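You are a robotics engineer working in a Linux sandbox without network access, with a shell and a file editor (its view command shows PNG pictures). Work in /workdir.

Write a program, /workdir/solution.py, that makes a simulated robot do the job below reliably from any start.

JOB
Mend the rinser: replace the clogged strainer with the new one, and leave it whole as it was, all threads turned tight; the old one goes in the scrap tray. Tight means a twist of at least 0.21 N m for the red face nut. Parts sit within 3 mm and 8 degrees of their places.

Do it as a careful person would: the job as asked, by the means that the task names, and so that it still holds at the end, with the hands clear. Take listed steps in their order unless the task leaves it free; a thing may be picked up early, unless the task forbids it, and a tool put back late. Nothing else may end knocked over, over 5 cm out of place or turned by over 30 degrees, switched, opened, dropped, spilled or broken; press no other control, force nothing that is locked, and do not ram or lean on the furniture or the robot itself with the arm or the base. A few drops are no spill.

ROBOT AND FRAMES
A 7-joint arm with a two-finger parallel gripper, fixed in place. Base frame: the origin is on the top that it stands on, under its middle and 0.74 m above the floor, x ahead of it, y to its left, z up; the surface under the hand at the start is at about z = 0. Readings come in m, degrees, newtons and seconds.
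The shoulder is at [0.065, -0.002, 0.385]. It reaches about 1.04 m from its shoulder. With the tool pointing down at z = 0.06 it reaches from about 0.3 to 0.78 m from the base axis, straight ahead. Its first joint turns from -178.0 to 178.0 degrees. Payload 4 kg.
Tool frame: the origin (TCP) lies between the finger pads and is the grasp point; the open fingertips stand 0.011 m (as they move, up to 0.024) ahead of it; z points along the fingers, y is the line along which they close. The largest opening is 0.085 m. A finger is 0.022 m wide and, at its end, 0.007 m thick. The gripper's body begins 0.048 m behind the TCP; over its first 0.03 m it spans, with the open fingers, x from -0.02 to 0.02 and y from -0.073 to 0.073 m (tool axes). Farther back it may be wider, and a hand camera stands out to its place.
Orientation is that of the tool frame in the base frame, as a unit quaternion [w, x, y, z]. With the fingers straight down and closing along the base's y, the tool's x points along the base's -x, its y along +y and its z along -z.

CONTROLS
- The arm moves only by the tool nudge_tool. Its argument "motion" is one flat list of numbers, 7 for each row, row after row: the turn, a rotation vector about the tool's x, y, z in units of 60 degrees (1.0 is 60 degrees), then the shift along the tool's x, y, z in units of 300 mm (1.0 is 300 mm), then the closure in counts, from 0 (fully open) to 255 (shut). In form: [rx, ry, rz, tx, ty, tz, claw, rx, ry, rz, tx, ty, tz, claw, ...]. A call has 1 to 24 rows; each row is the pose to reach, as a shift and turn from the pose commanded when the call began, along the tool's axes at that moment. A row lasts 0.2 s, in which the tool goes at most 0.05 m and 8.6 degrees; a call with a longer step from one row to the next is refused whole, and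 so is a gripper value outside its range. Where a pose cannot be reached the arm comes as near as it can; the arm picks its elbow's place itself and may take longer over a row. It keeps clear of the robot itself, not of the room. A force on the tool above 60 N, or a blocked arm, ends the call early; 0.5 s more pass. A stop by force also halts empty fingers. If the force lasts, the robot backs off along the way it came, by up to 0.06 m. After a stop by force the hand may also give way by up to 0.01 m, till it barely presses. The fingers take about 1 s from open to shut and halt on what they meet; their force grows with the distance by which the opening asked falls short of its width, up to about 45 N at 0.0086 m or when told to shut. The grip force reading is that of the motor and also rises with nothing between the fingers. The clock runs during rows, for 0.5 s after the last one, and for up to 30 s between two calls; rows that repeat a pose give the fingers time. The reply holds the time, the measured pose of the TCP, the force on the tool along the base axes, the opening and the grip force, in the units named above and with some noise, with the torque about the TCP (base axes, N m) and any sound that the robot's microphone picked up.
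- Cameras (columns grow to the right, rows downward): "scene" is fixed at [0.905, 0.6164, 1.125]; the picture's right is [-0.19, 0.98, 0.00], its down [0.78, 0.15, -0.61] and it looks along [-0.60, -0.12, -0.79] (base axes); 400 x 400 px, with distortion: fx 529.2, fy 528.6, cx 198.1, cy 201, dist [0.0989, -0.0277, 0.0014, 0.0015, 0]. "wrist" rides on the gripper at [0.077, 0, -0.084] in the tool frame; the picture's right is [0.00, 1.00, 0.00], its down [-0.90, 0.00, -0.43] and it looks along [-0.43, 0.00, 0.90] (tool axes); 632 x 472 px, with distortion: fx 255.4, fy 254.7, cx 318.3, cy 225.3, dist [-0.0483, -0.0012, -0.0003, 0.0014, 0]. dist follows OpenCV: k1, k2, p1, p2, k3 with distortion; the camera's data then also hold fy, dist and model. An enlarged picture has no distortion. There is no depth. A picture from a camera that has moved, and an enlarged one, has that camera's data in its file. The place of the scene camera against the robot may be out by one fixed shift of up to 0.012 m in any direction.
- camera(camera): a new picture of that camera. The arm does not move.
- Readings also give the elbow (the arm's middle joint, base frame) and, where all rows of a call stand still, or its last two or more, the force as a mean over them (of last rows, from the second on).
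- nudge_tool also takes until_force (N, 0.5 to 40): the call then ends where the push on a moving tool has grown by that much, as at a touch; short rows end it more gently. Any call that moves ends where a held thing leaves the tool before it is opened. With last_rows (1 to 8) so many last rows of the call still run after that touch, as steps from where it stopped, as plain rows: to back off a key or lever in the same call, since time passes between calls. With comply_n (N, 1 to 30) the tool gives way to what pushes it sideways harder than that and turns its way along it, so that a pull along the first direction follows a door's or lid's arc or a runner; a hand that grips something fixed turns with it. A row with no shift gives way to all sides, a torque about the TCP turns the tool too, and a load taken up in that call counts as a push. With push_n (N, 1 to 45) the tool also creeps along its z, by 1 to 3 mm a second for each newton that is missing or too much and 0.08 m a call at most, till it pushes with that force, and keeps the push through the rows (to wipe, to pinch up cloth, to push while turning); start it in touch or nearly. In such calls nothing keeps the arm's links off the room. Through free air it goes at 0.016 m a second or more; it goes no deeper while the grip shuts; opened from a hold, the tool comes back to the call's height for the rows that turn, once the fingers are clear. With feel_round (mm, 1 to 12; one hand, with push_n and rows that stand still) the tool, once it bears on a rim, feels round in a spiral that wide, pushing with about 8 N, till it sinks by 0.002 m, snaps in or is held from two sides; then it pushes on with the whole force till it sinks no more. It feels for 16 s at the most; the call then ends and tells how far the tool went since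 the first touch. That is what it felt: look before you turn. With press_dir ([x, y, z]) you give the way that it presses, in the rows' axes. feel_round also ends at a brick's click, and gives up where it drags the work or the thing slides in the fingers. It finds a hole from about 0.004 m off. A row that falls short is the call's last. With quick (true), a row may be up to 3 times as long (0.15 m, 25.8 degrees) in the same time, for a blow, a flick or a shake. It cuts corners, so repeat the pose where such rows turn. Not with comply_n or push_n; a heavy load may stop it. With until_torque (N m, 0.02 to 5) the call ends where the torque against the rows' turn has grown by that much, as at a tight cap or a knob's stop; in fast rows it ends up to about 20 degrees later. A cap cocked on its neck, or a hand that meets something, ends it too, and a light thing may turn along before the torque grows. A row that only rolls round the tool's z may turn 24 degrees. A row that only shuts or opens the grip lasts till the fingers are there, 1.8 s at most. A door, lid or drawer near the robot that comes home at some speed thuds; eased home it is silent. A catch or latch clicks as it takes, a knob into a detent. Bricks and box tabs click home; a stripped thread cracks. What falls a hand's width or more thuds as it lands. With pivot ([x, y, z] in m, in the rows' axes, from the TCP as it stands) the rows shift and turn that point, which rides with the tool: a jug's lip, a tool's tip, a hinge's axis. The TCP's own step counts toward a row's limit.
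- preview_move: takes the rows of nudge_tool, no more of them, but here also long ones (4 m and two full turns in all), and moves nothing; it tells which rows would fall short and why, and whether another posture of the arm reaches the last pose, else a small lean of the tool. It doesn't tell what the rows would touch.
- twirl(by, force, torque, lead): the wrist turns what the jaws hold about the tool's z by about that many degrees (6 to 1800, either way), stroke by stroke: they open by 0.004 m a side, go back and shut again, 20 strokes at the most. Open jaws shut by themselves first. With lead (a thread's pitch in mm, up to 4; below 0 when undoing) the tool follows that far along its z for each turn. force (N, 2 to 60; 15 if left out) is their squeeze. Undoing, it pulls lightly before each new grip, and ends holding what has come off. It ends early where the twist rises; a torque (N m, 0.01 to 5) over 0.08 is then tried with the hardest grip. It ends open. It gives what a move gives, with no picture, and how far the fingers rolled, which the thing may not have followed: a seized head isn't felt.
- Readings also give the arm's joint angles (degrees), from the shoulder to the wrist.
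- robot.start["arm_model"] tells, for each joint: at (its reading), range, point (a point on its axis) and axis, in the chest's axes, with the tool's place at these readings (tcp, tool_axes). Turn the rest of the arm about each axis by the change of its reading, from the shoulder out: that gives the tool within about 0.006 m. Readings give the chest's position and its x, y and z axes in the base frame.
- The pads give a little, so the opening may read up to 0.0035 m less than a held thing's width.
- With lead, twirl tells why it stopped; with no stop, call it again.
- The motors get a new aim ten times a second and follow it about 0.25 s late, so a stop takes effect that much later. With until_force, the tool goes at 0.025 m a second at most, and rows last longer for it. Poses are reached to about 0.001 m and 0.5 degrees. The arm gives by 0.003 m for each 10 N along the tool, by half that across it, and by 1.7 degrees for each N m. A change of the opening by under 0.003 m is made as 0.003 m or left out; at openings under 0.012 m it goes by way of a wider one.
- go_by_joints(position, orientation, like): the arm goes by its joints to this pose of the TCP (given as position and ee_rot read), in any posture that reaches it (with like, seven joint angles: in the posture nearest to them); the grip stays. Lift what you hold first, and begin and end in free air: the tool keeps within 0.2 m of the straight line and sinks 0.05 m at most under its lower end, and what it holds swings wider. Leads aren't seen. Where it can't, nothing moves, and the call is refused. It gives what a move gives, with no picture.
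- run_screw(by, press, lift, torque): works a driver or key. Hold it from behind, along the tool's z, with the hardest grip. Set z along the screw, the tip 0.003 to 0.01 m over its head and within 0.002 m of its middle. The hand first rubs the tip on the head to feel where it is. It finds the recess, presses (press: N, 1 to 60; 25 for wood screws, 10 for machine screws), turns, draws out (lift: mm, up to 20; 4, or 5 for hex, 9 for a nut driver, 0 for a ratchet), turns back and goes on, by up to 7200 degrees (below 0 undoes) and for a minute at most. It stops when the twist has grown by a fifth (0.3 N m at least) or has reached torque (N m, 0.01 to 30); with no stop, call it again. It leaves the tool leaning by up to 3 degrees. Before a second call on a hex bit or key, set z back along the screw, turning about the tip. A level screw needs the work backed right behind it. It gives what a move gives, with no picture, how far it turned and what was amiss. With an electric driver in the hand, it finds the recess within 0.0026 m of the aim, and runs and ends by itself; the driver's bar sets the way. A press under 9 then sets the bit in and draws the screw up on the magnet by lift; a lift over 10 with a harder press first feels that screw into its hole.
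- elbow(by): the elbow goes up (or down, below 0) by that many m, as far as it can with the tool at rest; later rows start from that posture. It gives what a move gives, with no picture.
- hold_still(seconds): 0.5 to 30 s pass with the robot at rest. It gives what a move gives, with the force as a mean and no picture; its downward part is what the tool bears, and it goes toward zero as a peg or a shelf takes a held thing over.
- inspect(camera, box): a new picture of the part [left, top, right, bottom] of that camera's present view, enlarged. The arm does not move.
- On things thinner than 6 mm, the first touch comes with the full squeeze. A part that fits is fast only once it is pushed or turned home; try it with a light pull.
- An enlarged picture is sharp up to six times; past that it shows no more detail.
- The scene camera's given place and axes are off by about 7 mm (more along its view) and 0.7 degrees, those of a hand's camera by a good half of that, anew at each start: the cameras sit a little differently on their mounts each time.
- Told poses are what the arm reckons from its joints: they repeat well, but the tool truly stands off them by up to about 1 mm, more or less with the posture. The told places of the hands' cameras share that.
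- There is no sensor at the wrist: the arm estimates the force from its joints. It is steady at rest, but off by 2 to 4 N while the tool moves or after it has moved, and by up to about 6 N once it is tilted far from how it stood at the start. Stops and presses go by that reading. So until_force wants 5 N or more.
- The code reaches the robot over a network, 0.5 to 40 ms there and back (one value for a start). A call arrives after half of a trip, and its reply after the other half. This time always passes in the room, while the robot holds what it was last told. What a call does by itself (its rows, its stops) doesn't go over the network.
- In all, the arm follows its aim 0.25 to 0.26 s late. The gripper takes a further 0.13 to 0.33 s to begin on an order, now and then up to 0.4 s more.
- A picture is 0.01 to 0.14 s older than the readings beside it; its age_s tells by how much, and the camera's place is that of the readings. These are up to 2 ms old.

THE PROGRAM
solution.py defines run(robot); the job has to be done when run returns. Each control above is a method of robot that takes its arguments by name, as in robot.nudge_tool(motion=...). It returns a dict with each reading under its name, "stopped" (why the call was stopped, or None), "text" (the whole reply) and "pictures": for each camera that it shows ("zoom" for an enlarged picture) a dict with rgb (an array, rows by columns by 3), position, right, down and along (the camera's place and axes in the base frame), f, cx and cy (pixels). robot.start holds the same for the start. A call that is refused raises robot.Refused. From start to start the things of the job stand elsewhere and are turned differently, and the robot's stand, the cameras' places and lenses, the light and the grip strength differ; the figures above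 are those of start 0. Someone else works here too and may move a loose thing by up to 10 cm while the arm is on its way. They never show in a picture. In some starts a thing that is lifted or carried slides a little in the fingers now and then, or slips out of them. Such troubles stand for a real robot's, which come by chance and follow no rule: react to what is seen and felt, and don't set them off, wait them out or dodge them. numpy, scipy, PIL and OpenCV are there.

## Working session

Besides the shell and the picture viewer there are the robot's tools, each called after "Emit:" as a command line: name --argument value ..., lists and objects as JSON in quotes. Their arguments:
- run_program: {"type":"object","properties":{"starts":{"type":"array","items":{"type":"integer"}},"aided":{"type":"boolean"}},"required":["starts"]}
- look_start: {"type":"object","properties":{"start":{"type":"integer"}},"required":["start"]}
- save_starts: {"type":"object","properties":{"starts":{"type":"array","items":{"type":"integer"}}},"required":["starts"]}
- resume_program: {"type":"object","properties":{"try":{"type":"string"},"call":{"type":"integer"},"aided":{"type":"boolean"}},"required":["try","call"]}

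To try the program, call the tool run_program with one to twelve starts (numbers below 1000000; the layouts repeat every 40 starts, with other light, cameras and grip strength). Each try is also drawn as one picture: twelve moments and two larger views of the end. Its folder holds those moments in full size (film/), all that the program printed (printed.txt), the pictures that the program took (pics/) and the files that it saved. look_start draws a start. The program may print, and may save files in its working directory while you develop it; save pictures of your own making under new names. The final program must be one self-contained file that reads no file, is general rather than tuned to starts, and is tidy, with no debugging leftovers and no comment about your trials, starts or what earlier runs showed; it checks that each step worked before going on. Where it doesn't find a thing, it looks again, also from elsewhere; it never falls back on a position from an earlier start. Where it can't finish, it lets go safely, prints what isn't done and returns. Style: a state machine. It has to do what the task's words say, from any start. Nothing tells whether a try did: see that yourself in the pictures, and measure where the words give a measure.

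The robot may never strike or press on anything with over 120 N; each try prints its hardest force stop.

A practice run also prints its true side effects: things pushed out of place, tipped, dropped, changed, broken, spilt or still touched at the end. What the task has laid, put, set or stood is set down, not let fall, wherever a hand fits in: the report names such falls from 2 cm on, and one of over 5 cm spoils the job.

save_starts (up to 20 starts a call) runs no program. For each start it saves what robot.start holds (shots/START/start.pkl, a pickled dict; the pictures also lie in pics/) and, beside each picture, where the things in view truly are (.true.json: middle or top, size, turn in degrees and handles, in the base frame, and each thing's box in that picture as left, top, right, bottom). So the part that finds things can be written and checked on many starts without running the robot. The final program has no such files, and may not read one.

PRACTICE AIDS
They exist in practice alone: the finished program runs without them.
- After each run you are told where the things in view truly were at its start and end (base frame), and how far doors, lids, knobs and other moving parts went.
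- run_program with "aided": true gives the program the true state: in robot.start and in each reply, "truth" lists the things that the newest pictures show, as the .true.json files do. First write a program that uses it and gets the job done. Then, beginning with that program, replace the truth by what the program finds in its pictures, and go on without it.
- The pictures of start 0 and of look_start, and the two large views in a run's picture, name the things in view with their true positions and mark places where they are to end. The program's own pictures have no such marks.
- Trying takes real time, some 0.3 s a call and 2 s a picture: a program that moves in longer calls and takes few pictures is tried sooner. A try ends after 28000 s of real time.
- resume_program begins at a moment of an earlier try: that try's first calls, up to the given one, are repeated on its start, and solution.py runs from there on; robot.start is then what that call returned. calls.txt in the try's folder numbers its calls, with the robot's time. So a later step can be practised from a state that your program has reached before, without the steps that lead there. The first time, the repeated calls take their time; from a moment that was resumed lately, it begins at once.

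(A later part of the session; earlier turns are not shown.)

```bash
cd /workdir && cat src/c_fit.py src/d_arm.py
```

```text
# ---------------------------------------------------------------- measuring round things

AROUND = np.array([heading(angle)[:2] for angle in range(0, 360, 5)])


class Outline:
    """The edge of a part's silhouette in one view, measured across it in all directions."""

    def __init__(self, view, part, guess, reach):
        self.view, self.part = view, part
        self.scale = view.f / np.linalg.norm(guess.place - view.position)
        points = view.pixels(part.silhouette(guess))
        outmost = np.argmax(points @ AROUND.T, axis=0)
        wanted = view.shows(points[outmost], 2)
        if part is STEM:
            wanted &= outmost >= len(points) // len(part.outline)
        if part is RING:
            face = view.pixels(circles(guess.place + RIDE * guess.axis, guess.axis, FACE.outline))
            wanted &= (face @ AROUND.T).max(axis=0) < (points @ AROUND.T).max(axis=0) - 0.0015 * self.scale
        self.expected = max(len(AROUND) // 2, wanted.sum())
        starts, normals = points[outmost][wanted], AROUND[wanted]
        steps = self.find_steps(starts, normals, reach * self.scale)
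        seen = ~np.isnan(steps)
        self.normals = normals[seen]
        self.extents = (starts[seen] * self.normals).sum(axis=1) + steps[seen]

    def find_steps(self, starts, normals, reach):
        """How far out along each normal the part's colour ends for the last time; nan where it doesn't."""
        if not len(starts):
            return np.zeros(0)
        band = 2 * int(np.clip(0.0005 * self.scale, 2, 6))
        along = np.arange(-int(2 * reach) - band - 6, int(2 * reach) + band + 7) / 2
        lines = starts[:, None] + along[:, None] * normals[:, None]
        inside = self.view.sample(self.view.mask(self.part.colour).astype(np.float32), lines)
        kernel = np.r_[np.ones(band), 0, -np.ones(band)] / band
        drop = cv2.filter2D(inside, -1, kernel[None], borderType=cv2.BORDER_REPLICATE)
        drop[:, abs(along) > reach + 1] = 0
        slope = np.linalg.norm(np.gradient(self.view.sample(self.view.smooth, lines), axis=1), axis=2)
        steps = np.full(len(starts), np.nan)
        for line in np.flatnonzero(drop.max(axis=1) > 0.7):
            last = np.flatnonzero(drop[line] > 0.7)[-1]
            last += np.argmax(drop[line, last - band:last + 1]) - band
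            near = slice(last - 5, last + 6)
            weight = np.maximum(slope[line, near] - 0.5 * slope[line, near].max(), 0) + 1e-9
            steps[line] = np.average(along[near], weights=weight)
        return steps

    def misfit(self, sighting, camera=None):
        """By how much the edge lies outside that of a part so placed, in units of its usual scatter."""
        points = (camera or self.view).pixels(self.part.silhouette(sighting, 90))
        return (self.extents - (points @ self.normals.T).max(axis=0)) / max(0.00012 * self.scale, 0.4)


class Holes:
    """The spray holes of the face in one view."""
    LEVEL = 0.0125

    def __init__(self, view, part, guess, reach):
        self.view, self.expected = view, HOLES
        scale = view.f / np.linalg.norm(guess.place - view.position)
        grey = view.smooth.mean(axis=2)
        around = cv2.morphologyEx(grey, cv2.MORPH_CLOSE, disc(0.0034 * scale))
        dark = (grey < 0.72 * around) & (np.hypot(view.redness, view.blueness) < 0.45)
        _, _, stats, middles = cv2.connectedComponentsWithStats(dark.astype(np.uint8))
        area, span = stats[:, cv2.CC_STAT_AREA], stats[:, 2:4].max(axis=1)
        self.pixels = middles[(area > (0.0007 * scale) ** 2) & (span < 0.0028 * scale) & (area > 0.4 * span ** 2)]
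        self.pixels = self.pixels[abs(self.misfit(guess)) < reach / 0.0001]

    def misfit(self, sighting, camera=None):
        if not len(self.pixels):
            return np.zeros(0)
        camera = camera or self.view
        rays, middle = camera.rays(self.pixels), sighting.place + self.LEVEL * sighting.axis
        hits = camera.position + rays * ((middle - camera.position) @ sighting.axis / (rays @ sighting.axis))[:, None]
        return (np.linalg.norm(hits - middle, axis=1) - HOLE_CIRCLE) / 0.0001


def measure(view, part, guess, slack, tilt=0.01, reach=0.008, axes=np.eye(3)):
    """Fit a part to its picture. Slack and tilt tell how far the guess may be out along and about the axes.

    The search for the part's marks begins within reach of where the guess puts them.
    """
    def sighting(change, quality=0.0):
        return Sighting(guess.place + axes @ (change[:3] * slack), turn(axes @ (change[3:] * tilt)) @ guess.axis,
                        quality)

    def costs(change):
        errors = marks.misfit(sighting(change))
        return np.r_[np.sign(errors) * soft * np.sqrt(np.log1p((errors / soft) ** 2)) / 2, change]

    change = np.zeros(6)
    for distance in (reach, reach / 2, 0.002, 0.001):
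        marks = (Holes if part is FACE else Outline)(view, part, sighting(change), distance)
        soft = distance / 0.0007
        change = least_squares(costs, change, max_nfev=20).x
    return sighting(change, (abs(marks.misfit(sighting(change))) < 3).sum() / marks.expected)


def shows_foot(view, part, seen):
    """Whether the upper end of a part that lies flat has the rim that marks its foot."""
    end = 0.0 if seen.tilt > 90 else part.height
    across = [(part.foot_rim + step, end) for step in np.linspace(-0.0012, 0.0012, 9)]
    pixels = view.pixels(circles(seen.place, seen.axis, across)).reshape(len(across), -1, 2)
    shade = np.log(view.sample(view.smooth.mean(axis=2), pixels) + 8)
    own = view.sample(view.mask(part.colour).astype(np.float32), pixels).min(axis=0) > 0.5
    return np.median(np.ptp(shade, axis=0) * own) > 0.11


def examine(view, part, floor, doubt):
    """How a part lies near a floor point whose height may be out by doubt: the attitude that fits it best."""
    def merit(seen):
        wrong_end = part.foot_rim and not seen.on_its_side and shows_foot(view, part, seen) != (seen.tilt > 90)
        return seen.quality - 0.1 * abs(part.floor(seen)[2] - floor[2]) / doubt - 0.3 * wrong_end

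    flat = (UP, -UP) if part.foot_rim else (UP,)
    sideways = [heading(angle) for angle in range(0, 180 * len(flat), 30)]
    tries = []
    for axes, tilt in ((flat, 0.01), (sideways, np.array([0.01, 0.01, 10])), (flat, 10)):
        tries += [measure(view, part, part.lying(floor, axis), np.array([0.005, 0.005, doubt]), tilt) for axis in axes]
        if max(map(merit, tries)) > 0.65:
            break
    return max(tries, key=merit)


def calibrate(views, stem):
    """The hand camera's mounting error and the stem's place, from views of the closed rinser."""
    def costs(change):
        gaps = [camera.position + camera.axes @ local - at_height(stem[:2] + change[6:], FACE.seat)
                for camera, local in ((view.corrected(change[:6]), local) for view, local in seen)]
        return np.r_[np.ravel(gaps) / 0.0004, change[:6] / [0.003, 0.003, 0.008, 0.25, 0.25, 0.25]]

    change = np.zeros(8)
    for slack in (0.01, 0.003):
        seen = []
        for view in views:
            camera = view.corrected(change[:6])
            nut = measure(camera, NUT, Sighting(at_height(stem[:2] + change[6:], NUT.seat), UP), slack)
            face = measure(camera, FACE, Sighting(at_height(nut.place, nut.place[2] + FACE.seat - NUT.seat), UP),
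                           0.002, reach=0.003)
            if nut.quality > 0.5 and face.quality > 0.4:
                seen.append((view, (face.place - camera.position) @ camera.axes))
        if len(seen) < 3:
            return None
        change = least_squares(costs, change, x_scale="jac", loss="soft_l1", f_scale=2).x
    return change[:6], at_height(stem[:2] + change[6:], 0)


# ---------------------------------------------------------------- the arm

SHOULDER = np.array([0.06, 0.0, 0.385])   # on the axis of the first joint
WRIST_BACK = 0.31                         # from the TCP to the wrist's middle
REACH = (0.29, 0.718)                     # usable distances from the shoulder to the wrist
FINGERS_DOWN = np.diag([1.0, -1.0, -1.0])
FULL_OPENING = 0.085
MOST_ROWS = 24


def azimuth(place):
    return np.degrees(np.arctan2(place[1] - SHOULDER[1], place[0] - SHOULDER[0]))


def radius(place):
    return np.hypot(place[0] - SHOULDER[0], place[1] - SHOULDER[1])


def wrapped(angle):
    return (angle + 180) % 360 - 180


def tips_ahead(opening):
    """How far the fingertips stand ahead of the TCP: the fingers swing on parallel links."""
    return np.sqrt(0.0575 ** 2 - (opening / 2 - 0.0055) ** 2) - 0.033


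@dataclass(frozen=True, eq=False)
class Pose:
    """A pose of the tool; its axes are the columns x, y, z."""
    place: np.ndarray
    axes: np.ndarray

    @staticmethod
    def of(place, spin, lean=(0.0, 0.0, 0.0)):
        """Fingers down, the camera turned by spin from the outward side, then leaned by a rotation vector."""
        return Pose(np.array(place, float), turn(lean) @ turn((azimuth(place) + spin) * UP) @ FINGERS_DOWN)

    @property
    def lean(self):
        axis = np.cross(-UP, self.axes[:, 2])
        sine = np.linalg.norm(axis)
        return axis * np.degrees(np.arctan2(sine, -self.axes[2, 2])) / max(sine, 1e-9)

    @property
    def spin(self):
        x = turn(-self.lean) @ self.axes[:, 0]
        return wrapped(np.degrees(np.arctan2(x[1], x[0])) - azimuth(self.place))

    def shifted(self, shift):
        return Pose(self.place + shift, self.axes)

    def at(self, z):
        return Pose(at_height(self.place, z), self.axes)

    def above(self, height):
        return self.shifted(height * UP)

    def to_base(self, points):
        return self.place + points @ self.axes.T

    def to_tool(self, points):
        return (points - self.place) @ self.axes

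    def in_reach(self):
        span = np.linalg.norm(self.place - WRIST_BACK * self.axes[:, 2] - SHOULDER)
        return REACH[0] <= span <= REACH[1]


def sweep(start, end, step=0.035, angle=8.0, start_spin=None):
    """Poses from start to end that go round the arm's axis and never twist the wrist past its stop."""
    def polar(pose, spin):
        return np.array([radius(pose.place), azimuth(pose.place), pose.place[2], spin, *pose.lean])

    first, last = polar(start, start.spin if start_spin is None else start_spin), polar(end, end.spin)
    change = last - first
    length = np.linalg.norm([change[0], np.radians(change[1]) * max(first[0], last[0]), change[2]])
    turning = abs(change[1] + change[3]) + np.linalg.norm(change[4:])
    count = int(np.ceil(max(length / step, turning / angle, 1e-6)))
    poses = []
    for share in np.arange(1, count + 1) / count:
        r, towards, z, spin, *lean = first + share * change
        poses.append(Pose.of(at_height(SHOULDER + r * heading(towards), z), spin, lean))
    return poses


class Arm:
    """The robot's arm, hand and cameras. It keeps both the commanded pose (aim) and the measured one."""

    def __init__(self, robot):
        self.robot = robot
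        self.read(robot.start)
        self.aim = self.pose
        self.claw = 0.0
        self.first_views = {name: View(picture) for name, picture in robot.start["pictures"].items()}
        self.errors = {name: np.zeros(6) for name in self.first_views}
        wrist = self.first_views["wrist"]
        self.mount = Pose(self.pose.to_tool(wrist.position), self.pose.axes.T @ wrist.axes)

    def read(self, reply):
        w, x, y, z = reply["ee_rot"]
        self.pose = Pose(np.array(reply["position"], float), Rotation.from_quat([x, y, z, w]).as_matrix())
        self.force = np.array(reply["wrist_force"], float)
        self.twist = -np.dot(reply["ft_torque"], self.pose.axes[:, 2])
        self.opening = reply["opening"]
        self.joints = reply["joint angles"]
        self.stopped = reply["stopped"]

    @property
    def spin(self):
        """The commanded spin, unwrapped to the side on which the last joint stands."""
        return self.joints[6] + wrapped(self.aim.spin - self.joints[6])

    def rows(self, poses):
        motion, before = [], np.zeros(3)
        for pose in poses:
            vector = Rotation.from_matrix(self.aim.axes.T @ pose.axes).as_rotvec(degrees=True)
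            if np.linalg.norm(vector - before) > 180:
                vector = vector - 360 * unit(vector)
            before = vector
            motion += [*(vector / 60), *(self.aim.to_tool(pose.place) / 0.3), self.claw]
        return [float(value) for value in motion]

    def can_follow(self, poses):
        picks = np.unique(np.linspace(0, len(poses) - 1, MOST_ROWS).round().astype(int))
        try:
            reply = self.robot.preview_move(motion=self.rows([poses[i] for i in picks]))
        except self.robot.Refused:
            return False
        return "fall short" not in reply["text"]

    def follow(self, poses, rest=0, **options):
        """Run through the poses and rest some rows at the last. False if the arm was stopped or fell short."""
        poses = list(poses) + [poses[-1]] * rest
        for first in range(0, len(poses), MOST_ROWS):
            batch = poses[first:first + MOST_ROWS]
            reply = self.robot.nudge_tool(motion=self.rows(batch), **options)
            self.read(reply)
            if self.stopped or "out of reach" in reply["text"]:
                self.aim = self.pose
                return False
            self.aim = self.pose if "push_n" in options else batch[-1]
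        return True

    def move(self, pose, step=0.035, rest=0, **options):
        return self.follow(sweep(self.aim, pose, step, start_spin=self.spin), rest, **options)

    def roll(self, angle, advance=0.0, rate=15.0, pivot=None, **options):
        """Turn about the upright through the TCP or a pivot (above 0 does a thread up) and advance downward."""
        pivot = self.aim.place if pivot is None else pivot
        count = int(np.ceil(abs(angle) / rate))
        turns = [(share, turn(-share * angle * UP)) for share in np.arange(1, count + 1) / count]
        return self.follow([Pose(pivot + by @ (self.aim.place - pivot) - share * advance * UP, by @ self.aim.axes)
                            for share, by in turns], **options)

    def take_up_slack(self, point=np.zeros(3)):
        """Let the next move make up for how far a point of the tool is off its aim, less what is chance friction."""
        off = self.pose.to_base(point) - self.aim.to_base(point)
        self.aim = self.aim.shifted(off - np.clip(0.6 * off, -0.0005, 0.0005))

    def by_joints(self, pose, swivel=0.0):
        x, y, z, w = Rotation.from_matrix(pose.axes).as_quat()
        like = [azimuth(pose.place) + swivel / 2, 45, swivel, 70, -swivel, 65, pose.spin]
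        try:
            reply = self.robot.go_by_joints(position=pose.place.tolist(), orientation=[w, x, y, z], like=like)
        except self.robot.Refused:
            return False
        self.read(reply)
        self.aim = self.pose if self.stopped else pose
        return not self.stopped

    def raise_elbow(self):
        self.read(self.robot.elbow(by=0.3))
        self.aim = self.pose

    def set_opening(self, opening):
        """Choose the opening that the coming rows ask for."""
        self.claw = float(np.clip(255 * (1 - opening / FULL_OPENING), 0, 255))

    def grip(self, opening=0.0):
        self.set_opening(opening)
        self.follow([self.aim])

    def wait(self, seconds=0.5):
        self.read(self.robot.hold_still(seconds=seconds))

    def camera(self, name, pose=None):
        """Where a camera is, or would be with the tool at a pose."""
        camera = self.first_views[name]
        if name == "wrist":
            pose = pose or self.pose
            camera = camera.placed(pose.to_base(self.mount.place), pose.axes @ self.mount.axes)
        return camera.corrected(self.errors[name])

    def look(self, name="wrist"):
        picture = self.robot.camera(camera=name)["pictures"][name]
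        return View(picture, self.first_views[name].cast).corrected(self.errors[name])

    def zoom(self, place, extent, name="wrist"):
        """An enlarged picture that shows all within extent of a place."""
        camera = self.camera(name)
        corners = camera.pixels(place + extent * np.vstack([camera.axes.T[:2], -camera.axes.T[:2]]))
        share = np.clip((np.ptp(corners, axis=0) / camera.size).max(), 1 / 6, 1.0)
        half = share * camera.size / 2
        middle = np.clip((corners.min(axis=0) + corners.max(axis=0)) / 2, half, camera.size - half)
        box = np.round(np.r_[middle - half, middle + half]).astype(int).tolist()
        picture = self.robot.inspect(camera=name, box=box)["pictures"]["zoom"]
        return View(picture, self.first_views[name].cast).corrected(self.errors[name])
```

```bash
cd /workdir && cat src/e_room.py src/f_hand.py
```

```text
# ---------------------------------------------------------------- the room

def feature_cloud(views):
    """Points in space, from the features that two of the views have in common."""
    sift, found, cloud = cv2.SIFT_create(contrastThreshold=0.02), [], [np.zeros((0, 3))]
    for view in views:
        keys, looks = sift.detectAndCompute(view.grey.astype(np.uint8), None)
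        if len(keys) > 2:
            found.append((view.position, view.rays([key.pt for key in keys]), looks))
    for (here, rays, looks), (there, other_rays, other_looks) in combinations(found, 2):
        pairs = np.array([(best.queryIdx, best.trainIdx)
                          for best, second in cv2.BFMatcher().knnMatch(looks, other_looks, k=2)
                          if best.distance < 0.75 * second.distance], int).reshape(-1, 2)
        a, b = rays[pairs[:, 0]], other_rays[pairs[:, 1]]
        across = np.cross(a, b)
        parallax = np.linalg.norm(across, axis=1, keepdims=True) + 1e-9
        on_a = here + a * (np.cross(there - here, b) * across).sum(axis=1, keepdims=True) / parallax ** 2
        on_b = there + b * (np.cross(there - here, a) * across).sum(axis=1, keepdims=True) / parallax ** 2
        cloud.append(on_a[(parallax[:, 0] > 0.07) & (np.linalg.norm(on_a - on_b, axis=1) < 0.002)])
    return np.vstack(cloud)


@dataclass(frozen=True, eq=False)
class Leaflet:
    """The leaning board with the instructions, as a wedge. Its axes are along, backward and up."""
    axes: np.ndarray
    foot: float
    ends: tuple
    WIDTH, DEPTH, HEIGHT, SLOPE = 0.42, 0.195, 0.268, 0.563

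    @classmethod
    def find(cls, views, rinser):
        cloud = feature_cloud(views)
        away = np.linalg.norm(cloud[:, :2] - rinser[:2], axis=1)
        cloud = cloud[(cloud[:, 2] > 0.012) & (cloud[:, 2] < cls.HEIGHT) & (away > 0.09) & (away < 0.5)]
        best = (60, None, None)
        for angle in np.arange(0, 360, 0.5):
            feet = cloud @ (heading(angle + 90) - cls.SLOPE * UP)
            counts, edges = np.histogram(feet, 1000, (-1.5, 1.5))
            counts = counts[1:] + counts[:-1]
            if counts.max() > best[0]:
                best = (counts.max(), angle, edges[np.argmax(counts) + 1])
        _, angle, foot = best
        if angle is None:
            return None
        along, back, up = (cloud @ turn(angle * UP)).T
        first, last = np.percentile(along[abs(back - cls.SLOPE * up - foot) < 0.004], [0.2, 99.8])
        unseen = max(cls.WIDTH - (last - first), 0.01)
        return cls(turn(angle * UP), foot, (first - unseen, last + unseen))

    def distance(self, points):
        along, back, up = (points @ self.axes).T
        front = (self.foot + self.SLOPE * up - back) / np.hypot(1, self.SLOPE)
        return np.max([front, back - self.foot - self.DEPTH, up - self.HEIGHT,
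                       self.ends[0] - along, along - self.ends[1]], axis=0)


def hand_points(opening):
    """Points on the outside of the fingers, the gripper, its camera and the wrist, in the tool frame."""
    def slab(xs, half_width, z):
        return [(x, y, z) for x in xs for y in np.linspace(-half_width, half_width, 7)]

    half = opening / 2
    fingers = [(x, side * (half + thickness), z) for x in (-0.011, 0.011) for side in (-1, 1)
               for thickness, z in ((0.008, tips_ahead(opening)), (0.010, 0.0), (0.015, -0.02), (0.028, -0.035))]
    knuckles = [point for z in (-0.048, -0.07, -0.09, -0.11) for point in slab((-0.02, 0.02), 0.073, z)]
    camera = [point for z in (-0.065, -0.095, -0.125) for point in slab((0.05, 0.075, 0.1), 0.024, z)]
    module = slab((-0.06, -0.09), 0.045, -0.18)
    wrist = circles(np.zeros(3), UP, [(0.04, -0.085), (0.042, -0.11)] + [(0.047, -z) for z in (0.14, 0.2, 0.3)], 12)
    return np.vstack([fingers, knuckles, camera, module, wrist])


def is_bare(view, place, extent):
    """Whether the view shows nothing but plain table within extent of a place."""
    rim = circles(at_height(place, 0), UP, ((extent, 0.0),))
    return view.shows(view.pixels(rim), 3).all() and view.busy[view.stencil(rim)].mean() < 0.004


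@dataclass(frozen=True, eq=False)
class Tray:
    """The scrap tray. Its axes are along, across and up."""
    place: np.ndarray
    axes: np.ndarray

    @classmethod
    def spot(cls, view):
        """What looks like the tray in a view."""
        for blob in view.blobs("yellow", 150):
            points = view.on_level(cv2.convexHull(blob.astype(np.float32)), TRAY_SIZE[2] * 0.7)
            middle, sides, angle = cv2.minAreaRect((points[:, :2] * 1000).astype(np.float32))
            if np.linalg.norm(np.sort(sides)[::-1] / 1000 - TRAY_SIZE[:2]) < 0.02:
                yield cls(at_height(np.array(middle) / 1000, 0), turn((angle + 90 * (sides[0] < sides[1])) * UP))

    def outside(self, points):
        """How far points lie outside its rim, as seen from above."""
        return (abs((points - self.place) @ self.axes)[..., :2] - TRAY_SIZE[:2] / 2).max(axis=-1)

    def distance(self, points):
        return np.maximum(abs(self.outside(points) + 0.002) - 0.003, points[:, 2] - TRAY_SIZE[2])


class Room:
    """What stands on the table, as far as it is known."""
    PLATE, BODY, HEAD, TOP, TIP = (0.075, 0.01), (0.05, 0.085), (0.03, 0.127), (0.015, 0.154), (0.005, 0.147)

    def __init__(self):
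        self.rinser = None
        self.leaflet = None
        self.tray = None
        self.loose = {}     # part: its last sighting
        self.views = []

    def from_stem(self, points):
        return np.linalg.norm(points[..., :2] - self.rinser[:2], axis=-1)

    def gaps(self, points, leave_out=()):
        """The least distance of the points from each thing. The rinser and the parts count as upright cylinders."""
        posts = [(self.rinser, *size) for size in (self.PLATE, self.BODY, self.HEAD, self.TOP, self.TIP)
                 if size not in leave_out]
        posts += [(part.floor(seen), part.width / 2, part.floor(seen)[2] + max(2 * part.depth(seen.axis), 0.032))
                  for part, seen in self.loose.items() if part not in leave_out]
        gaps = [np.maximum(np.linalg.norm(points[:, :2] - place[:2], axis=1) - size, points[:, 2] - top)
                for place, size, top in posts]
        return np.min(gaps + [thing.distance(points) for thing in (self.leaflet, self.tray) if thing], axis=1)

    def is_open_table(self, floor):
        """Whether a part at a floor point lies on the table itself, clear of the rinser's plate and the tray."""
        return self.from_stem(floor) > 0.085 and not (self.tray and self.tray.outside(floor) < 0.015)

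    def hides(self, view, place):
        """Whether the leaflet or the rinser is in the way, so that what seems to lie at a place is a part of them."""
        sight = np.linspace(place + 0.007 * UP, view.position, 200)
        on_rinser = (self.from_stem(sight) < 0.022) & (sight[:, 2] < 0.15)
        return on_rinser.any() or (self.leaflet is not None and self.leaflet.distance(sight).min() < 0)


# ---------------------------------------------------------------- the hand's skills

CARRY = 0.2         # height of the TCP at which a held part passes over the rinser
PAD = 0.022         # width of a finger
GAP = 0.014         # by how much the fingers open to let a part go
SPINS = range(-135, 136, 15)
LEANS = (0, 10, -10, 20, -20, 28, -28, -35, 40, 55)
QUARTER_TURN = np.linspace(55, -35, 13)     # leans; the camera leaves no room for more than 35 on its side


class Setback(Exception):
    """A step didn't work out."""


class Lost(Setback):
    """The held part has left the fingers."""


def tool_axes(place, spin, lean):
    """The tool's axes when it leans about the line along which the fingers close; above 0 lifts the camera."""
    axes = Pose.of(place, spin).axes
    return turn(lean * axes[:, 1]) @ axes


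def grip_pose(part, seen, spin, lean=0.0):
    """The pose that takes a part across its width, with the fingertips clear of what it lies on."""
    floor = part.floor(seen)
    axes = tool_axes(floor, spin, lean)
    if seen.on_its_side:
        tips = part.middle(seen) + 0.005 * axes[:, 2]
    else:
        uphill = axes[:, 0] * np.sign(lean)
        inset = PAD / 2 * (1 - abs(lean) / 75)
        lowest = part.tips if seen.tilt < 90 else 0.002
        tips = floor + (lowest + inset * uphill[2]) * UP + (PAD / 2 - inset) * uphill
    return Pose(tips - tips_ahead(part.width) * axes[:, 2], axes)


def spins_for(seen):
    """The spins at which the fingers meet a part's round side squarely."""
    if np.hypot(*seen.axis[:2]) < 0.2:
        return SPINS
    along = np.degrees(np.arctan2(seen.axis[1], seen.axis[0])) - azimuth(seen.place)
    return [wrapped(along + half) for half in (0, 180) if abs(wrapped(along + half)) < 165]


class Hand:
    """Moves through the room, takes parts and sets them down."""

    def __init__(self, arm, room):
        self.arm, self.room = arm, room
        self.part = None    # what it holds
        self.hold = None    # and how, as a sighting in the tool frame
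        self.spin = 0.0     # how the tool stood when it last took or left a part
        self.lean = 0.0

    def in_base(self, hold):
        return Sighting(self.arm.pose.to_base(hold.place), self.arm.pose.axes @ hold.axis)

    def in_tool(self, seen):
        return Sighting(self.arm.pose.to_tool(seen.place), seen.axis @ self.arm.pose.axes, seen.quality)

    def pose_for(self, floor, spin, lean=None, hold=None):
        """The pose in which the held part lies on a floor point."""
        hold = hold or self.hold
        axes = tool_axes(floor, spin, self.lean if lean is None else lean)
        return Pose(self.part.lying(floor, axes @ hold.axis).place - axes @ hold.place, axes)

    def check_grip(self):
        if self.part and ("left" in (self.arm.stopped or "") or self.arm.opening < 0.35 * self.part.width):
            raise Lost(f"the {self.part.name} slipped out")

    def follow(self, poses, **options):
        done = self.arm.follow(poses, **options)
        self.check_grip()
        if not done:
            raise Setback(f"the arm didn't get through: {self.arm.stopped or 'out of reach'}")

    def move(self, pose, step=0.035, **options):
        self.follow(sweep(self.arm.aim, pose, step, start_spin=self.arm.spin), **options)

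    def feel_to(self, pose, force, near=0.0, step=0.005):
        """Move gently until something resists, and tell how far the pose is still off."""
        for _ in range(6):
            before = self.arm.pose.place
            done = self.arm.move(pose, step, until_force=force)
            self.check_grip()
            left = np.linalg.norm(self.arm.pose.place - pose.place)
            if done or left < near or np.linalg.norm(self.arm.pose.place - before) < 0.002:
                return 0.0 if done else left
        return left

    def rise(self):
        if self.arm.aim.place[2] < CARRY - 0.005:
            self.move(self.arm.aim.at(CARRY))

    def route(self, goal):
        """A way to a pose at carrying height or above that keeps clear of the leaflet."""
        arm = self.arm
        points = hand_points(arm.opening)
        for height in (CARRY, 0.25, 0.3):
            stops = [arm.aim] + [pose.at(max(pose.place[2], height)) for pose in (arm.aim, goal)] + [goal]
            spins = (arm.spin, arm.spin, None)
            legs = [sweep(a, b, start_spin=spin) for a, b, spin in zip(stops, stops[1:], spins)]
            if min(self.room.gaps(pose.to_base(points)).min() for pose in legs[1]) > 0.012:
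                break
        return legs[0] + legs[1] + legs[2]

    def best_first(self, options, opening, leave_out=(), least=-1.0):
        """Sort options (name: poses) that are in reach by the room round the hand, its lean and its turn."""
        points, costs = hand_points(opening), {}
        for name, poses in options.items():
            first = poses[0]
            if all(pose.in_reach() for pose in poses + [first.at(CARRY)]):
                way = [first.above(height) for height in np.arange(0.015, CARRY - first.place[2], 0.015)] + poses
                gaps = self.room.gaps(np.vstack([pose.to_base(points) for pose in way]), leave_out)
                crowding = np.maximum(np.array([[0.04], [0.015], [0.003]]) - gaps, 0).sum(axis=1) @ [0.05, 1, 4]
                turning = abs(first.spin - self.arm.spin) + abs(first.spin)
                if gaps.min() > least:
                    costs[name] = crowding + 0.0004 * np.linalg.norm(first.lean) + 0.00001 * turning
        return {name: options[name] for name in sorted(costs, key=costs.get)}

    def approach(self, options):
        """Go to above the first of the options (name: poses) that the arm can run through; return its name."""
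        arm = self.arm
        plans = [(name, poses[0].at(max(poses[0].place[2], CARRY)), poses) for name, poses in options.items()][:16]
        for unwind in (abs(arm.joints[2]) > 60, True):
            if unwind:
                self.rise()
                arm.raise_elbow()
            for name, hover, poses in plans:
                way = self.route(hover)
                if arm.can_follow(way + sweep(hover, poses[0]) + poses[1:]):
                    self.follow(way, rest=1)
                    arm.take_up_slack()
                    return name
        for (name, hover, poses), swivel in product(plans[:3], (0, -40, 40)):
            done = arm.by_joints(hover.at(max(hover.place[2], 0.28)), swivel)
            self.check_grip()
            if done and arm.can_follow(sweep(arm.aim, poses[0]) + poses[1:]):
                self.move(hover, rest=1)
                return name
        raise Setback("no way there for the arm")

    def go_over(self, pose):
        self.approach({"there": [pose]})

    def zoom(self, part, guess, reach=0.008):
        return self.arm.zoom(part.middle(guess), 0.65 * part.width + reach)

    def open_for(self, part):
        self.part = None
        self.arm.set_opening(part.width + 0.018)

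    def close_on(self, part, seen, lean=0.0):
        """Shut the fingers and check that the part is between them."""
        self.arm.grip()
        if not (0.65 if part is RING else 0.85) * part.width < self.arm.opening < part.width + 0.003:
            self.arm.grip(part.width + 0.018)
            raise Setback(f"the fingers didn't meet the {part.name}")
        hold = self.in_tool(seen)
        self.part, self.hold, self.lean = part, Sighting(hold.place * [1, 0, 1], unit(hold.axis * [1, 0, 1])), lean
        self.room.loose.pop(part, None)

    def check_hold(self):
        """See whether the part has slid in the fingers."""
        guess = self.in_base(self.hold)
        view = self.zoom(self.part, guess)
        for drop in (0, 0.007):
            seen = measure(view, self.part, Sighting(guess.place - drop * UP, guess.axis),
                           np.array([0.002, 0.0007, 0.004]), axes=self.arm.pose.axes)
            trace("hold", self.in_tool(seen))
            if seen.quality > 0.55:
                self.hold = self.in_tool(seen)
                break
        self.arm.wait()
        self.check_grip()
        return view

    def covers(self, view, place, extent):
        """Whether the held part or the fingers may hide some of the table within extent of a place."""
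        rim = view.pixels(circles(place, UP, ((extent, 0.0),)))
        return rim[:, 1].max() > view.pixels(self.part.silhouette(self.in_base(self.hold)))[:, 1].min() - 5

    def let_go(self):
        part, self.part = self.part, None
        self.arm.grip(part.width + GAP)

    def lower(self, floor, spin, lean=None):
        """Lower the held part by feel until it lies on the floor point, and let go of it."""
        part = self.part
        if self.feel_to(self.pose_for(floor - 0.006 * UP, spin, lean), 5, near=0.009, step=0.002) > 0.016:
            raise Setback(f"something is in the way of the {part.name}")
        self.let_go()
        self.spin, self.lean = spin, self.lean if lean is None else lean
        held = self.in_base(self.hold)
        axis = unit(at_height(held.axis, 0)) if held.on_its_side else UP * np.sign(held.axis[2])
        self.room.loose[part] = part.lying(at_height(part.middle(held), floor[2]), axis)

    def set_down(self, floor, spin, lean=None):
        self.move(self.pose_for(floor + 0.04 * UP, spin, lean))
        self.arm.take_up_slack()
        self.check_hold()
        self.move(self.pose_for(floor + 0.022 * UP, spin, lean))
        self.lower(floor, spin, lean)

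    def quarter_turn(self, part):
        """Tip the part that lies between the open fingers a quarter turn toward upright."""
        seen, spin = self.room.loose[part], self.spin
        floor = part.floor(seen)
        leans = QUARTER_TURN if seen.axis @ tool_axes(floor, spin, 0)[:, 0] < 0.5 else QUARTER_TURN[::-1]
        swing = np.linspace(self.lean, leans[0], int(abs(self.lean - leans[0]) / 7.5) + 2)
        self.follow([grip_pose(part, seen, spin, step).above(0.004) for step in swing])
        self.feel_to(grip_pose(part, seen, spin, leans[0]), 10, near=0.001)
        self.close_on(part, seen, leans[0])
        self.follow([self.pose_for(floor + 0.012 * UP, spin, step) for step in (leans[0], *leans)])
        self.lower(floor, spin, leans[-1])
```

```bash
cd /workdir && cat src/g_job.py
```

```text
# ---------------------------------------------------------------- the job

class State(Enum):
    FIND_RINSER = auto()
    SURVEY = auto()
    UNSCREW = auto()
    LIFT_OFF = auto()
    PARK = auto()
    TURN_OVER = auto()
    DISCARD = auto()
    SEARCH = auto()
    PICK_UP = auto()
    PUT_ON = auto()
    INSPECT = auto()
    SCREW_ON = auto()
    CHECK = auto()
    GIVE_UP = auto()
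    DONE = auto()


@dataclass(frozen=True)
class Step:
    """One part's way: the state that it begins with, and the state that gets the part to its place."""
    part: Part
    take: State
    place: State
    words: str


OPEN_UP = (Step(NUT, State.UNSCREW, State.PARK, "take the face nut off"),
           Step(RING, State.LIFT_OFF, State.PARK, "take off the bumper ring with the spray face on it"))
SWAP = (Step(OLD, State.LIFT_OFF, State.DISCARD, "put the clogged strainer in the scrap tray"),
        Step(NEW, State.PICK_UP, State.PUT_ON, "fit the new strainer"))
CLOSE_UP = (Step(RING, State.PICK_UP, State.PUT_ON, "fit the bumper ring"),
            Step(FACE, State.INSPECT, State.PUT_ON, "fit the spray face"),
            Step(NUT, State.PICK_UP, State.PUT_ON, "screw the face nut on tight"))
STROKE = 240            # of the wrist, between two grips on the nut
THREAD = 0.0078         # how far the nut travels on the stem
TIGHT = 0.3             # N m; the least twist that counts, with a margin for the reading
STATION = 0.55          # things farther than this from the rinser belong to other work
MOST_VISITS = 14        # to one state within one step


class Job:
    """The state machine. Each state is a method that returns the next state."""

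    def __init__(self, robot):
        self.arm = Arm(robot)
        self.room = Room()
        self.hand = Hand(self.arm, self.room)
        self.steps = [*OPEN_UP, *SWAP, *CLOSE_UP]
        self.visits = Counter()
        self.tried = []     # places that were of no use in this step
        self.nut_height = NUT.seat
        self.redone = False

    @property
    def part(self):
        return self.steps[0].part

    def run(self):
        state = State.FIND_RINSER
        while state is not State.DONE:
            self.visits[state] += 1
            if self.visits[state] > MOST_VISITS:
                state = State.GIVE_UP
            trace(state.name, self.steps[0].part.name if self.steps else "")
            try:
                state = getattr(self, state.name.lower())()
            except Lost as trouble:
                print(f"{trouble}; looking for it")
                self.hand.part = None
                self.tried.clear()
                state = State.INSPECT
            except (Setback, self.arm.robot.Refused) as trouble:
                print(f"{state.name.lower()}: {trouble}")
                state = self.after_setback(state)

    def after_setback(self, state):
        """Try again; when that has failed with a part in the hand, put it down to take it afresh."""
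        if self.hand.part is None or state in (State.UNSCREW, State.SCREW_ON):
            return State.PICK_UP if state in (State.PARK, State.TURN_OVER, State.DISCARD, State.PUT_ON) else state
        return state if state in (State.PUT_ON, State.DISCARD) and self.visits[state] % 2 else State.PARK

    def next_step(self):
        self.steps.pop(0)
        self.visits.clear()
        self.tried.clear()
        return self.steps[0].take if self.steps else State.CHECK

    # ------------------------------------------------------------ looking

    def on_stem(self, height):
        return at_height(self.room.rinser, height)

    def was_tried(self, place):
        return any(np.linalg.norm(place[:2] - other[:2]) < 0.02 for other in self.tried)

    def lookout(self, place, spin, back=0.0, height=0.25):
        """A pose over a place, drawn back toward the arm, and further if that is needed to reach it."""
        span = np.clip(radius(place) - back, 0.36, 0.685 - max(height - 0.25, 0) / 2)
        return Pose.of(at_height(SHOULDER + span * heading(azimuth(place)), height), spin)

    def views_around(self, place):
        """Pictures of the table round a place, from ever more sides."""
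        yield self.arm.look()
        yield self.arm.look("scene")
        for height, turned, spin in ((0.3, 0, 0), (0.3, 0, 120), (0.3, 0, -120), (0.33, 25, 60), (0.33, -25, -60),
                                     (0.36, 0, 150), (0.36, 50, 0), (0.36, -50, 0)):
            over = SHOULDER + turn(turned * UP) @ (place - SHOULDER)
            pose = self.lookout(over, spin, 0.03, height)
            if abs(azimuth(over)) < 95 and self.arm.can_follow(self.hand.route(pose)):
                self.hand.go_over(pose)
                yield self.arm.look()

    def note_tray(self, view):
        for tray in Tray.spot(view):
            if self.room.from_stem(tray.place) < STATION:
                self.room.tray = tray
                return True
        return False

    def note_part(self, part, views):
        found = [(likeness, floor) for view in views for likeness, floor in spot_parts(view, part)
                 if likeness > 0.45 and self.room.from_stem(floor) < STATION
                 and not self.was_tried(floor) and not self.room.hides(view, floor)]
        if found:
            self.room.loose[part] = Sighting(max(found, key=lambda item: item[0])[1], UP)
        return bool(found)

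    def find_rinser(self):
        """Spot the rinser, and make sure of it from above."""
        for view in chain(self.arm.first_views.values(), self.views_around(np.array([0.5, 0.0, 0.0]))):
            place = spot_rinser(view)
            if place is not None and 0.25 < radius(place) < 0.8:
                self.room.rinser = place
                self.hand.go_over(self.lookout(place, np.copysign(100, self.arm.spin), 0.03, 0.33))
                self.room.views = [self.arm.look()]
                nearer = spot_rinser(self.room.views[0])
                if nearer is not None and self.room.from_stem(nearer) < 0.1:
                    self.room.rinser = nearer
                    return State.SURVEY
        print("the rinser isn't to be seen")
        return State.GIVE_UP

    def survey(self):
        """Look from three sides: set the cameras right by the rinser, and map what stands around."""
        arm, room = self.arm, self.room
        side, zooms = np.copysign(120, arm.spin), []
        for spin, back, height in ((side, 0.06, 0.25), (side, 0.01, 0.2), (0, 0.01, 0.2), (0, 0.06, 0.25),
                                   (-side, 0.06, 0.25), (-side, 0.01, 0.2)):
            self.hand.go_over(self.lookout(room.rinser, spin, back, height))
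            room.views.append(arm.look())
            zooms.append(arm.zoom(self.on_stem(FACE.seat + 0.01), 0.036))
        result = calibrate(zooms, room.rinser)
        if result is None:
            return State.FIND_RINSER
        arm.errors["wrist"], room.rinser = result
        from_afar = spot_rinser(arm.first_views["scene"])
        if from_afar is not None and room.from_stem(from_afar) < 0.1:
            arm.errors["scene"][:3] = (room.rinser - from_afar) @ arm.first_views["scene"].axes
        room.views = [view.corrected(arm.errors["wrist"]) for view in room.views]
        room.leaflet = Leaflet.find(room.views, room.rinser)
        for view in room.views:
            self.note_tray(view)
        self.note_part(NEW, room.views)
        trace("survey", arm.errors["wrist"].tolist(), room.rinser.tolist(), room.tray and room.tray.place, [v.place for v in room.loose.values()], room.leaflet is not None)
        return self.steps[0].take

    def look_at_head(self):
        """An enlarged picture of the rinser's head, past the open fingers."""
        self.hand.rise()
        self.arm.grip(FULL_OPENING)
        if np.linalg.norm(self.arm.aim.place - self.on_stem(CARRY)) > 0.02 or abs(self.arm.aim.lean).max() > 15:
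            poses = {spin: [Pose.of(self.on_stem(CARRY), spin)] for spin in SPINS}
            self.hand.approach(self.hand.best_first(poses, FULL_OPENING))
        return self.arm.zoom(self.on_stem(0.13), 0.05)

    def is_seated(self, view, part, within):
        seat = Sighting(self.on_stem(part.seat), UP)
        seen = measure(view, part, seat, 0.002, reach=0.005)
        trace("seat", part.name, Sighting(seen.place - seat.place, seen.axis, seen.quality))
        return seen.quality > 0.45 and np.linalg.norm(seen.place - seat.place) < within

    def inspect(self):
        """See whether the part of this step is on the rinser, and how it sits there."""
        part, view = self.part, self.look_at_head()
        if self.is_seated(view, part, 0.003):
            if self.steps[0].place is not State.PUT_ON:
                return self.steps[0].take
            return State.SCREW_ON if part is NUT else self.next_step()
        spots = sorted(spot_parts(view, part, 0.13), key=lambda item: -item[0])
        for floor in [floor for _, floor in spots[:1]] + [self.on_stem(0.13)]:
            seen = examine(view, part, floor, 0.015)
            trace("on head", seen)
            if seen.quality > 0.5 and seen.place[2] > 0.09 and self.room.from_stem(part.middle(seen)) < 0.03:
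                self.room.loose[part] = seen
                return State.PICK_UP
        return State.SEARCH

    def search(self):
        """Find the part of this step on the table, wherever it has got to."""
        self.hand.rise()
        self.arm.grip(FULL_OPENING)
        self.room.loose.pop(self.part, None)
        if any(self.note_part(self.part, [view]) for view in self.views_around(self.room.rinser)):
            return State.PICK_UP
        if self.tried or self.visits[State.SEARCH] < 2:
            self.tried.clear()
            return State.INSPECT
        print(f"the {self.part.name} isn't to be seen")
        return State.GIVE_UP

    # ------------------------------------------------------------ taking parts

    def grip_on_stem(self, part, height, spin):
        """Come down on a part that sits on the stem, or go round it, and take hold of it."""
        arm, hand = self.arm, self.hand
        seen = Sighting(self.on_stem(height), UP)
        pose = grip_pose(part, seen, spin)
        hand.open_for(part)
        if np.linalg.norm(arm.aim.place - pose.place) > 0.01:
            hand.go_over(pose)
            if hand.feel_to(pose, 10, near=0.001) > 0.002:
                raise Setback(f"something is in the way over the {part.name}")
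        else:
            arm.grip(part.width + 0.01)
            arm.roll(arm.spin - spin, arm.aim.place[2] - pose.place[2])
        arm.take_up_slack()
        hand.move(pose)
        hand.close_on(part, seen)

    def nut_is_fast(self):
        """Try the held nut with a light pull; a free nut stays lifted."""
        if self.hand.feel_to(self.arm.aim.above(0.012), 7, step=0.002) < 0.004:
            return False
        self.arm.move(self.arm.aim.above(-0.0015))
        return True

    def unscrew(self):
        for _ in range(16):
            self.grip_on_stem(NUT, self.nut_height, -STROKE / 2)
            self.arm.roll(-STROKE, -PITCH * STROKE / 360)
            self.hand.check_grip()
            self.nut_height = min(self.nut_height + PITCH * (STROKE / 2 + self.arm.spin) / 360, NUT.seat + THREAD)
            if self.nut_height == NUT.seat + THREAD and not self.nut_is_fast():
                self.hand.rise()
                return self.steps[0].place
        raise Setback("the nut doesn't come off")

    def lift(self):
        """Raise the part that was just taken, gently as long as it may be on the stem."""
        hand, part = self.hand, self.part
        floor = part.floor(hand.in_base(hand.hold))
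        rest = STEM.seat + 0.006 - floor[2]
        if 0 < rest < 0.06 and hand.feel_to(self.arm.aim.above(rest), 15) > 0.002:
            hand.let_go()
            raise Setback(f"the {part.name} sticks on the stem")
        hand.rise()

    def lift_off(self):
        self.grip_on_stem(self.part, self.part.seat, 0)
        self.lift()
        return self.steps[0].place

    def sight(self, part, floor):
        """See closely how a part lies near a floor point."""
        if floor[2] > 0.09:
            doubt = 0.01
        elif self.room.is_open_table(floor):
            floor, doubt = at_height(floor, 0), 0.001
        else:
            floor, doubt = at_height(floor, TRAY_FLOOR), 0.003
        seen = examine(self.hand.zoom(part, part.lying(floor), 0.012), part, floor, doubt)
        trace("seen", seen)
        return seen

    def pick_up(self):
        """Take the part from where it lies, with a look from high up and one from close by."""
        arm, hand, room, part = self.arm, self.hand, self.room, self.part
        if part not in room.loose:
            return State.SEARCH
        seen = room.loose[part]
        on_head = seen.place[2] > 0.09
        grips = {how: [grip_pose(part, seen, *how)] for how in product(spins_for(seen), LEANS)}
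        hand.open_for(part)
        spin, lean = hand.approach(hand.best_first(grips, part.width + 0.018, (part, room.HEAD, room.TOP) if on_head
                                                   else (part, room.TOP)))
        planned = part.floor(seen)
        if not on_head:
            self.note_part(part, [arm.look()])
        for height in (0.04, 0.0):
            floor = part.floor(room.loose[part])
            if np.linalg.norm(floor[:2] - planned[:2]) > 0.04:
                return State.PICK_UP
            seen = room.loose[part] = self.sight(part, floor)
            if seen.quality < 0.45:
                self.tried.append(floor)
                return State.INSPECT if on_head else State.SEARCH
            if (np.linalg.norm(part.floor(seen)[:2] - planned[:2]) > 0.015
                    or min(abs(wrapped(spin - other)) for other in spins_for(seen)) > 15):
                return State.PICK_UP
            arm.take_up_slack()
            left = hand.feel_to(grip_pose(part, seen, spin, lean).above(height), 10, near=0.001)
            if left > (0.002 if height else 0.006):
                raise Setback(f"something is in the way over the {part.name}")
        if left:
            hand.move(arm.aim.above(0.0015))
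        hand.close_on(part, seen, lean)
        self.lift()
        sure = room.is_open_table(planned) or not part.foot_rim or on_head
        ready = seen.tilt < 3 and sure and not (part is NUT and lean)
        return self.steps[0].place if ready or part is OLD else State.PARK

    # ------------------------------------------------------------ putting parts down

    def bare_spots(self):
        """Places on the table with room for a part and the hand, the nearest to the rinser first."""
        room = self.room
        for span, angle in product((0.13, 0.16, 0.19, 0.22, 0.26, 0.3), sorted(range(-180, 180, 15), key=abs)):
            floor = room.rinser + span * heading(azimuth(room.rinser) + 180 + angle)
            around = circles(floor, UP, ((0.0, 0.01), (0.04, 0.01), (0.075, 0.01)), 24)
            if (0.37 < radius(floor) < 0.68 and abs(azimuth(floor)) < 85 and not self.was_tried(floor)
                    and room.gaps(around, (room.PLATE, room.BODY)).min() > 0.01
                    and sum(is_bare(view, floor, 0.055) and not room.hides(view, floor) for view in room.views) >= 2):
                yield floor

    def park(self):
        """Set the held part down on a bare piece of the table, with room to turn it over if it isn't upright."""
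        hand, part = self.hand, self.part
        upright = (tool_axes(SHOULDER, 0, hand.lean) @ hand.hold.axis)[2] > 0.7
        leans = [] if upright else QUARTER_TURN[::3]
        for floor in self.bare_spots():
            ways = {spin: [hand.pose_for(floor, spin)] + [grip_pose(part, part.lying(floor), spin, lean)
                                                          for lean in leans] for spin in SPINS}
            ways = hand.best_first(ways, part.width + GAP, least=0.008)
            if len(ways) > 2:
                self.tried.append(floor)
                spin, view = hand.approach(ways), self.arm.look()
                if hand.covers(view, floor, 0.03) or is_bare(view, floor, 0.03):
                    hand.set_down(floor, spin)
                    self.tried.pop()
                    return State.TURN_OVER
        self.tried.clear()
        raise Setback("no bare place on the table")

    def turn_over(self):
        """Stand the parked part upright if it isn't, and leave it."""
        if self.room.loose[self.part].tilt > 45:
            self.hand.quarter_turn(self.part)
            return State.TURN_OVER
        self.hand.rise()
        return self.next_step() if self.steps[0].place is State.PARK else State.PICK_UP

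    def old_is_in_tray(self):
        view = self.arm.look()
        return (self.note_tray(view) and self.note_part(OLD, [view])
                and self.room.tray.outside(self.room.loose[OLD].place) < -0.008)

    def discard(self):
        """Set the clogged strainer down in the scrap tray."""
        hand, room = self.hand, self.room
        if room.tray is None and not any(self.note_tray(view) for view in self.views_around(room.rinser)):
            raise Setback("the scrap tray isn't to be seen")
        floor = at_height(room.tray.place, TRAY_FLOOR)
        ways = {(spin, lean): [hand.pose_for(floor, spin, lean)]
                for spin, lean in product(SPINS, LEANS) if abs(lean - hand.lean) < 30}
        spin, lean = hand.approach(hand.best_first(ways, OLD.width + GAP))
        room.tray = None
        if not self.note_tray(self.arm.look()) or np.linalg.norm(room.tray.place - floor) > 0.025:
            return State.DISCARD
        hand.set_down(at_height(room.tray.place, TRAY_FLOOR), spin, lean)
        hand.rise()
        return self.next_step() if self.old_is_in_tray() else State.SEARCH

    def find_tip(self, spin):
        """Measure the stem's tip from close by, with the held part drawn aside."""
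        pose = self.hand.pose_for(self.on_stem(STEM.seat + 0.012), spin)
        pose = pose.shifted(-0.045 * unit(at_height(pose.axes[:, 0], 0)))
        self.hand.go_over(pose)
        self.hand.move(pose, rest=1)
        guess = Sighting(self.on_stem(STEM.seat), UP)
        tip = measure(self.hand.zoom(STEM, guess, 0.004), STEM, guess, np.array([0.002, 0.002, 0.0003]), reach=0.004)
        trace("tip", Sighting(tip.place - guess.place, UP, tip.quality))
        return tip.place if tip.quality > 0.5 else guess.place

    def key(self):
        """How the hole that has to meet the stem lies in the hand. With the face on the ring, it is the face's."""
        hand = self.hand
        view = hand.check_hold()
        if hand.part is RING:
            ring = hand.in_base(hand.hold)
            face = measure(view, FACE, Sighting(ring.place + RIDE * ring.axis, ring.axis), 0.002, 3, 0.004)
            trace("face", Sighting(face.place - ring.place, face.axis, face.quality))
            if face.quality > 0.5:
                return Sighting(hand.in_tool(face).place, hand.hold.axis)
        return hand.hold

    def put_on(self):
        """Thread the held part onto the stem and lower it until it rests."""
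        arm, hand, part = self.arm, self.hand, self.part
        spin = STROKE / 2 if part is NUT else 0
        tip, key = self.find_tip(spin), self.key()
        hand.move(hand.pose_for(tip + 0.012 * UP, spin))
        for gap in (0.007, 0.004, 0.0015):
            arm.take_up_slack(key.place)
            hand.move(hand.pose_for(tip + gap * UP, spin, hold=key), step=0.004)
            if gap == 0.007:
                key = self.key()
        trace("aim", (hand.in_base(key).place - tip) * 1000)
        arm.take_up_slack(key.place)
        rest = NUT.seat + THREAD if part is NUT else part.seat
        if part is RING:
            hand.feel_to(hand.pose_for(tip - 0.007 * UP, spin, hold=key), 6, step=0.002)
        for _ in range(3):
            hand.feel_to(hand.pose_for(at_height(tip, rest - 0.005), spin), 6, near=0.0065, step=0.002)
            if hand.in_base(hand.hold).place[2] > rest + 0.0016:
                hand.check_hold()
            trace("depth", (hand.in_base(hand.hold).place - at_height(tip, rest)) * 1000)
            if hand.in_base(hand.hold).place[2] < rest + 0.0016:
                break
            arm.follow([arm.aim], rest=2, push_n=10, feel_round=3, press_dir=(-UP @ arm.aim.axes).tolist())
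            hand.check_grip()
            tip = at_height(hand.in_base(hand.hold).place, tip[2])
        else:
            raise Setback(f"the {part.name} doesn't go onto the stem")
        if part is NUT:
            self.nut_height = rest
            return State.SCREW_ON
        hand.let_go()
        return State.INSPECT

    def twist_holds(self, idle):
        """Turn the nut on by a little, slowly, and tell whether it stays hard to turn."""
        twists = []
        while len(twists) < 6 and (len(twists) < 2 or min(twists[-2:]) < idle + TIGHT + 0.05):
            self.arm.roll(4, rate=2)
            twists.append(self.arm.twist)
        self.hand.let_go()
        trace("twists", np.round(twists, 2), round(idle, 2), round(self.arm.twist, 2))
        return np.mean(twists[-2:]) - self.arm.twist > TIGHT

    def screw_on(self):
        """Start the nut on its thread, make sure that it has caught, and turn it down until it is tight."""
        arm, hand = self.arm, self.hand
        advance = PITCH * STROKE / 360
        if hand.part:
            arm.roll(STROKE, advance, 8, hand.in_base(hand.hold).place, until_torque=0.5)
            self.nut_height -= advance
        for stroke in range(16):
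            self.grip_on_stem(NUT, self.nut_height, STROKE / 2)
            idle = arm.twist
            done = arm.roll(STROKE, min(advance, self.nut_height - NUT.seat), until_torque=0.4)
            self.nut_height = max(self.nut_height - PITCH * (STROKE / 2 - arm.spin) / 360, NUT.seat)
            if not done and self.twist_holds(idle):
                return self.next_step()
            if done and stroke == 0 and not self.nut_is_fast():
                hand.rise()
                return State.PUT_ON
        raise Setback("the nut doesn't get tight")

    # ------------------------------------------------------------ ending

    def check(self):
        """See that the rinser is whole and the old strainer in the tray; put right once what isn't."""
        view = self.look_at_head()
        if not (self.is_seated(view, NUT, 0.002) and self.is_seated(view, FACE, 0.002)):
            self.steps += [*OPEN_UP, *CLOSE_UP]
        if self.room.tray:
            self.hand.go_over(self.lookout(self.room.tray.place, 0, 0.03, 0.28))
        if not self.old_is_in_tray():
            self.steps.append(replace(SWAP[0], take=State.SEARCH))
        if not self.steps:
            print("the rinser is mended")
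            return State.DONE
        if self.redone:
            return State.GIVE_UP
        self.redone = True
        return self.steps[0].take

    def give_up(self):
        """Put down what is held, draw the hand clear and tell what is left to do."""
        print("not done: " + ("; ".join(step.words for step in self.steps) or "the last check"))
        for action in (self.put_away, lambda: self.arm.grip(FULL_OPENING), self.hand.rise):
            with suppress(Setback, self.arm.robot.Refused):
                action()
        return State.DONE

    def put_away(self):
        if self.hand.part and self.arm.pose.place[2] > 0.05:
            self.hand.rise()
            self.park()
```

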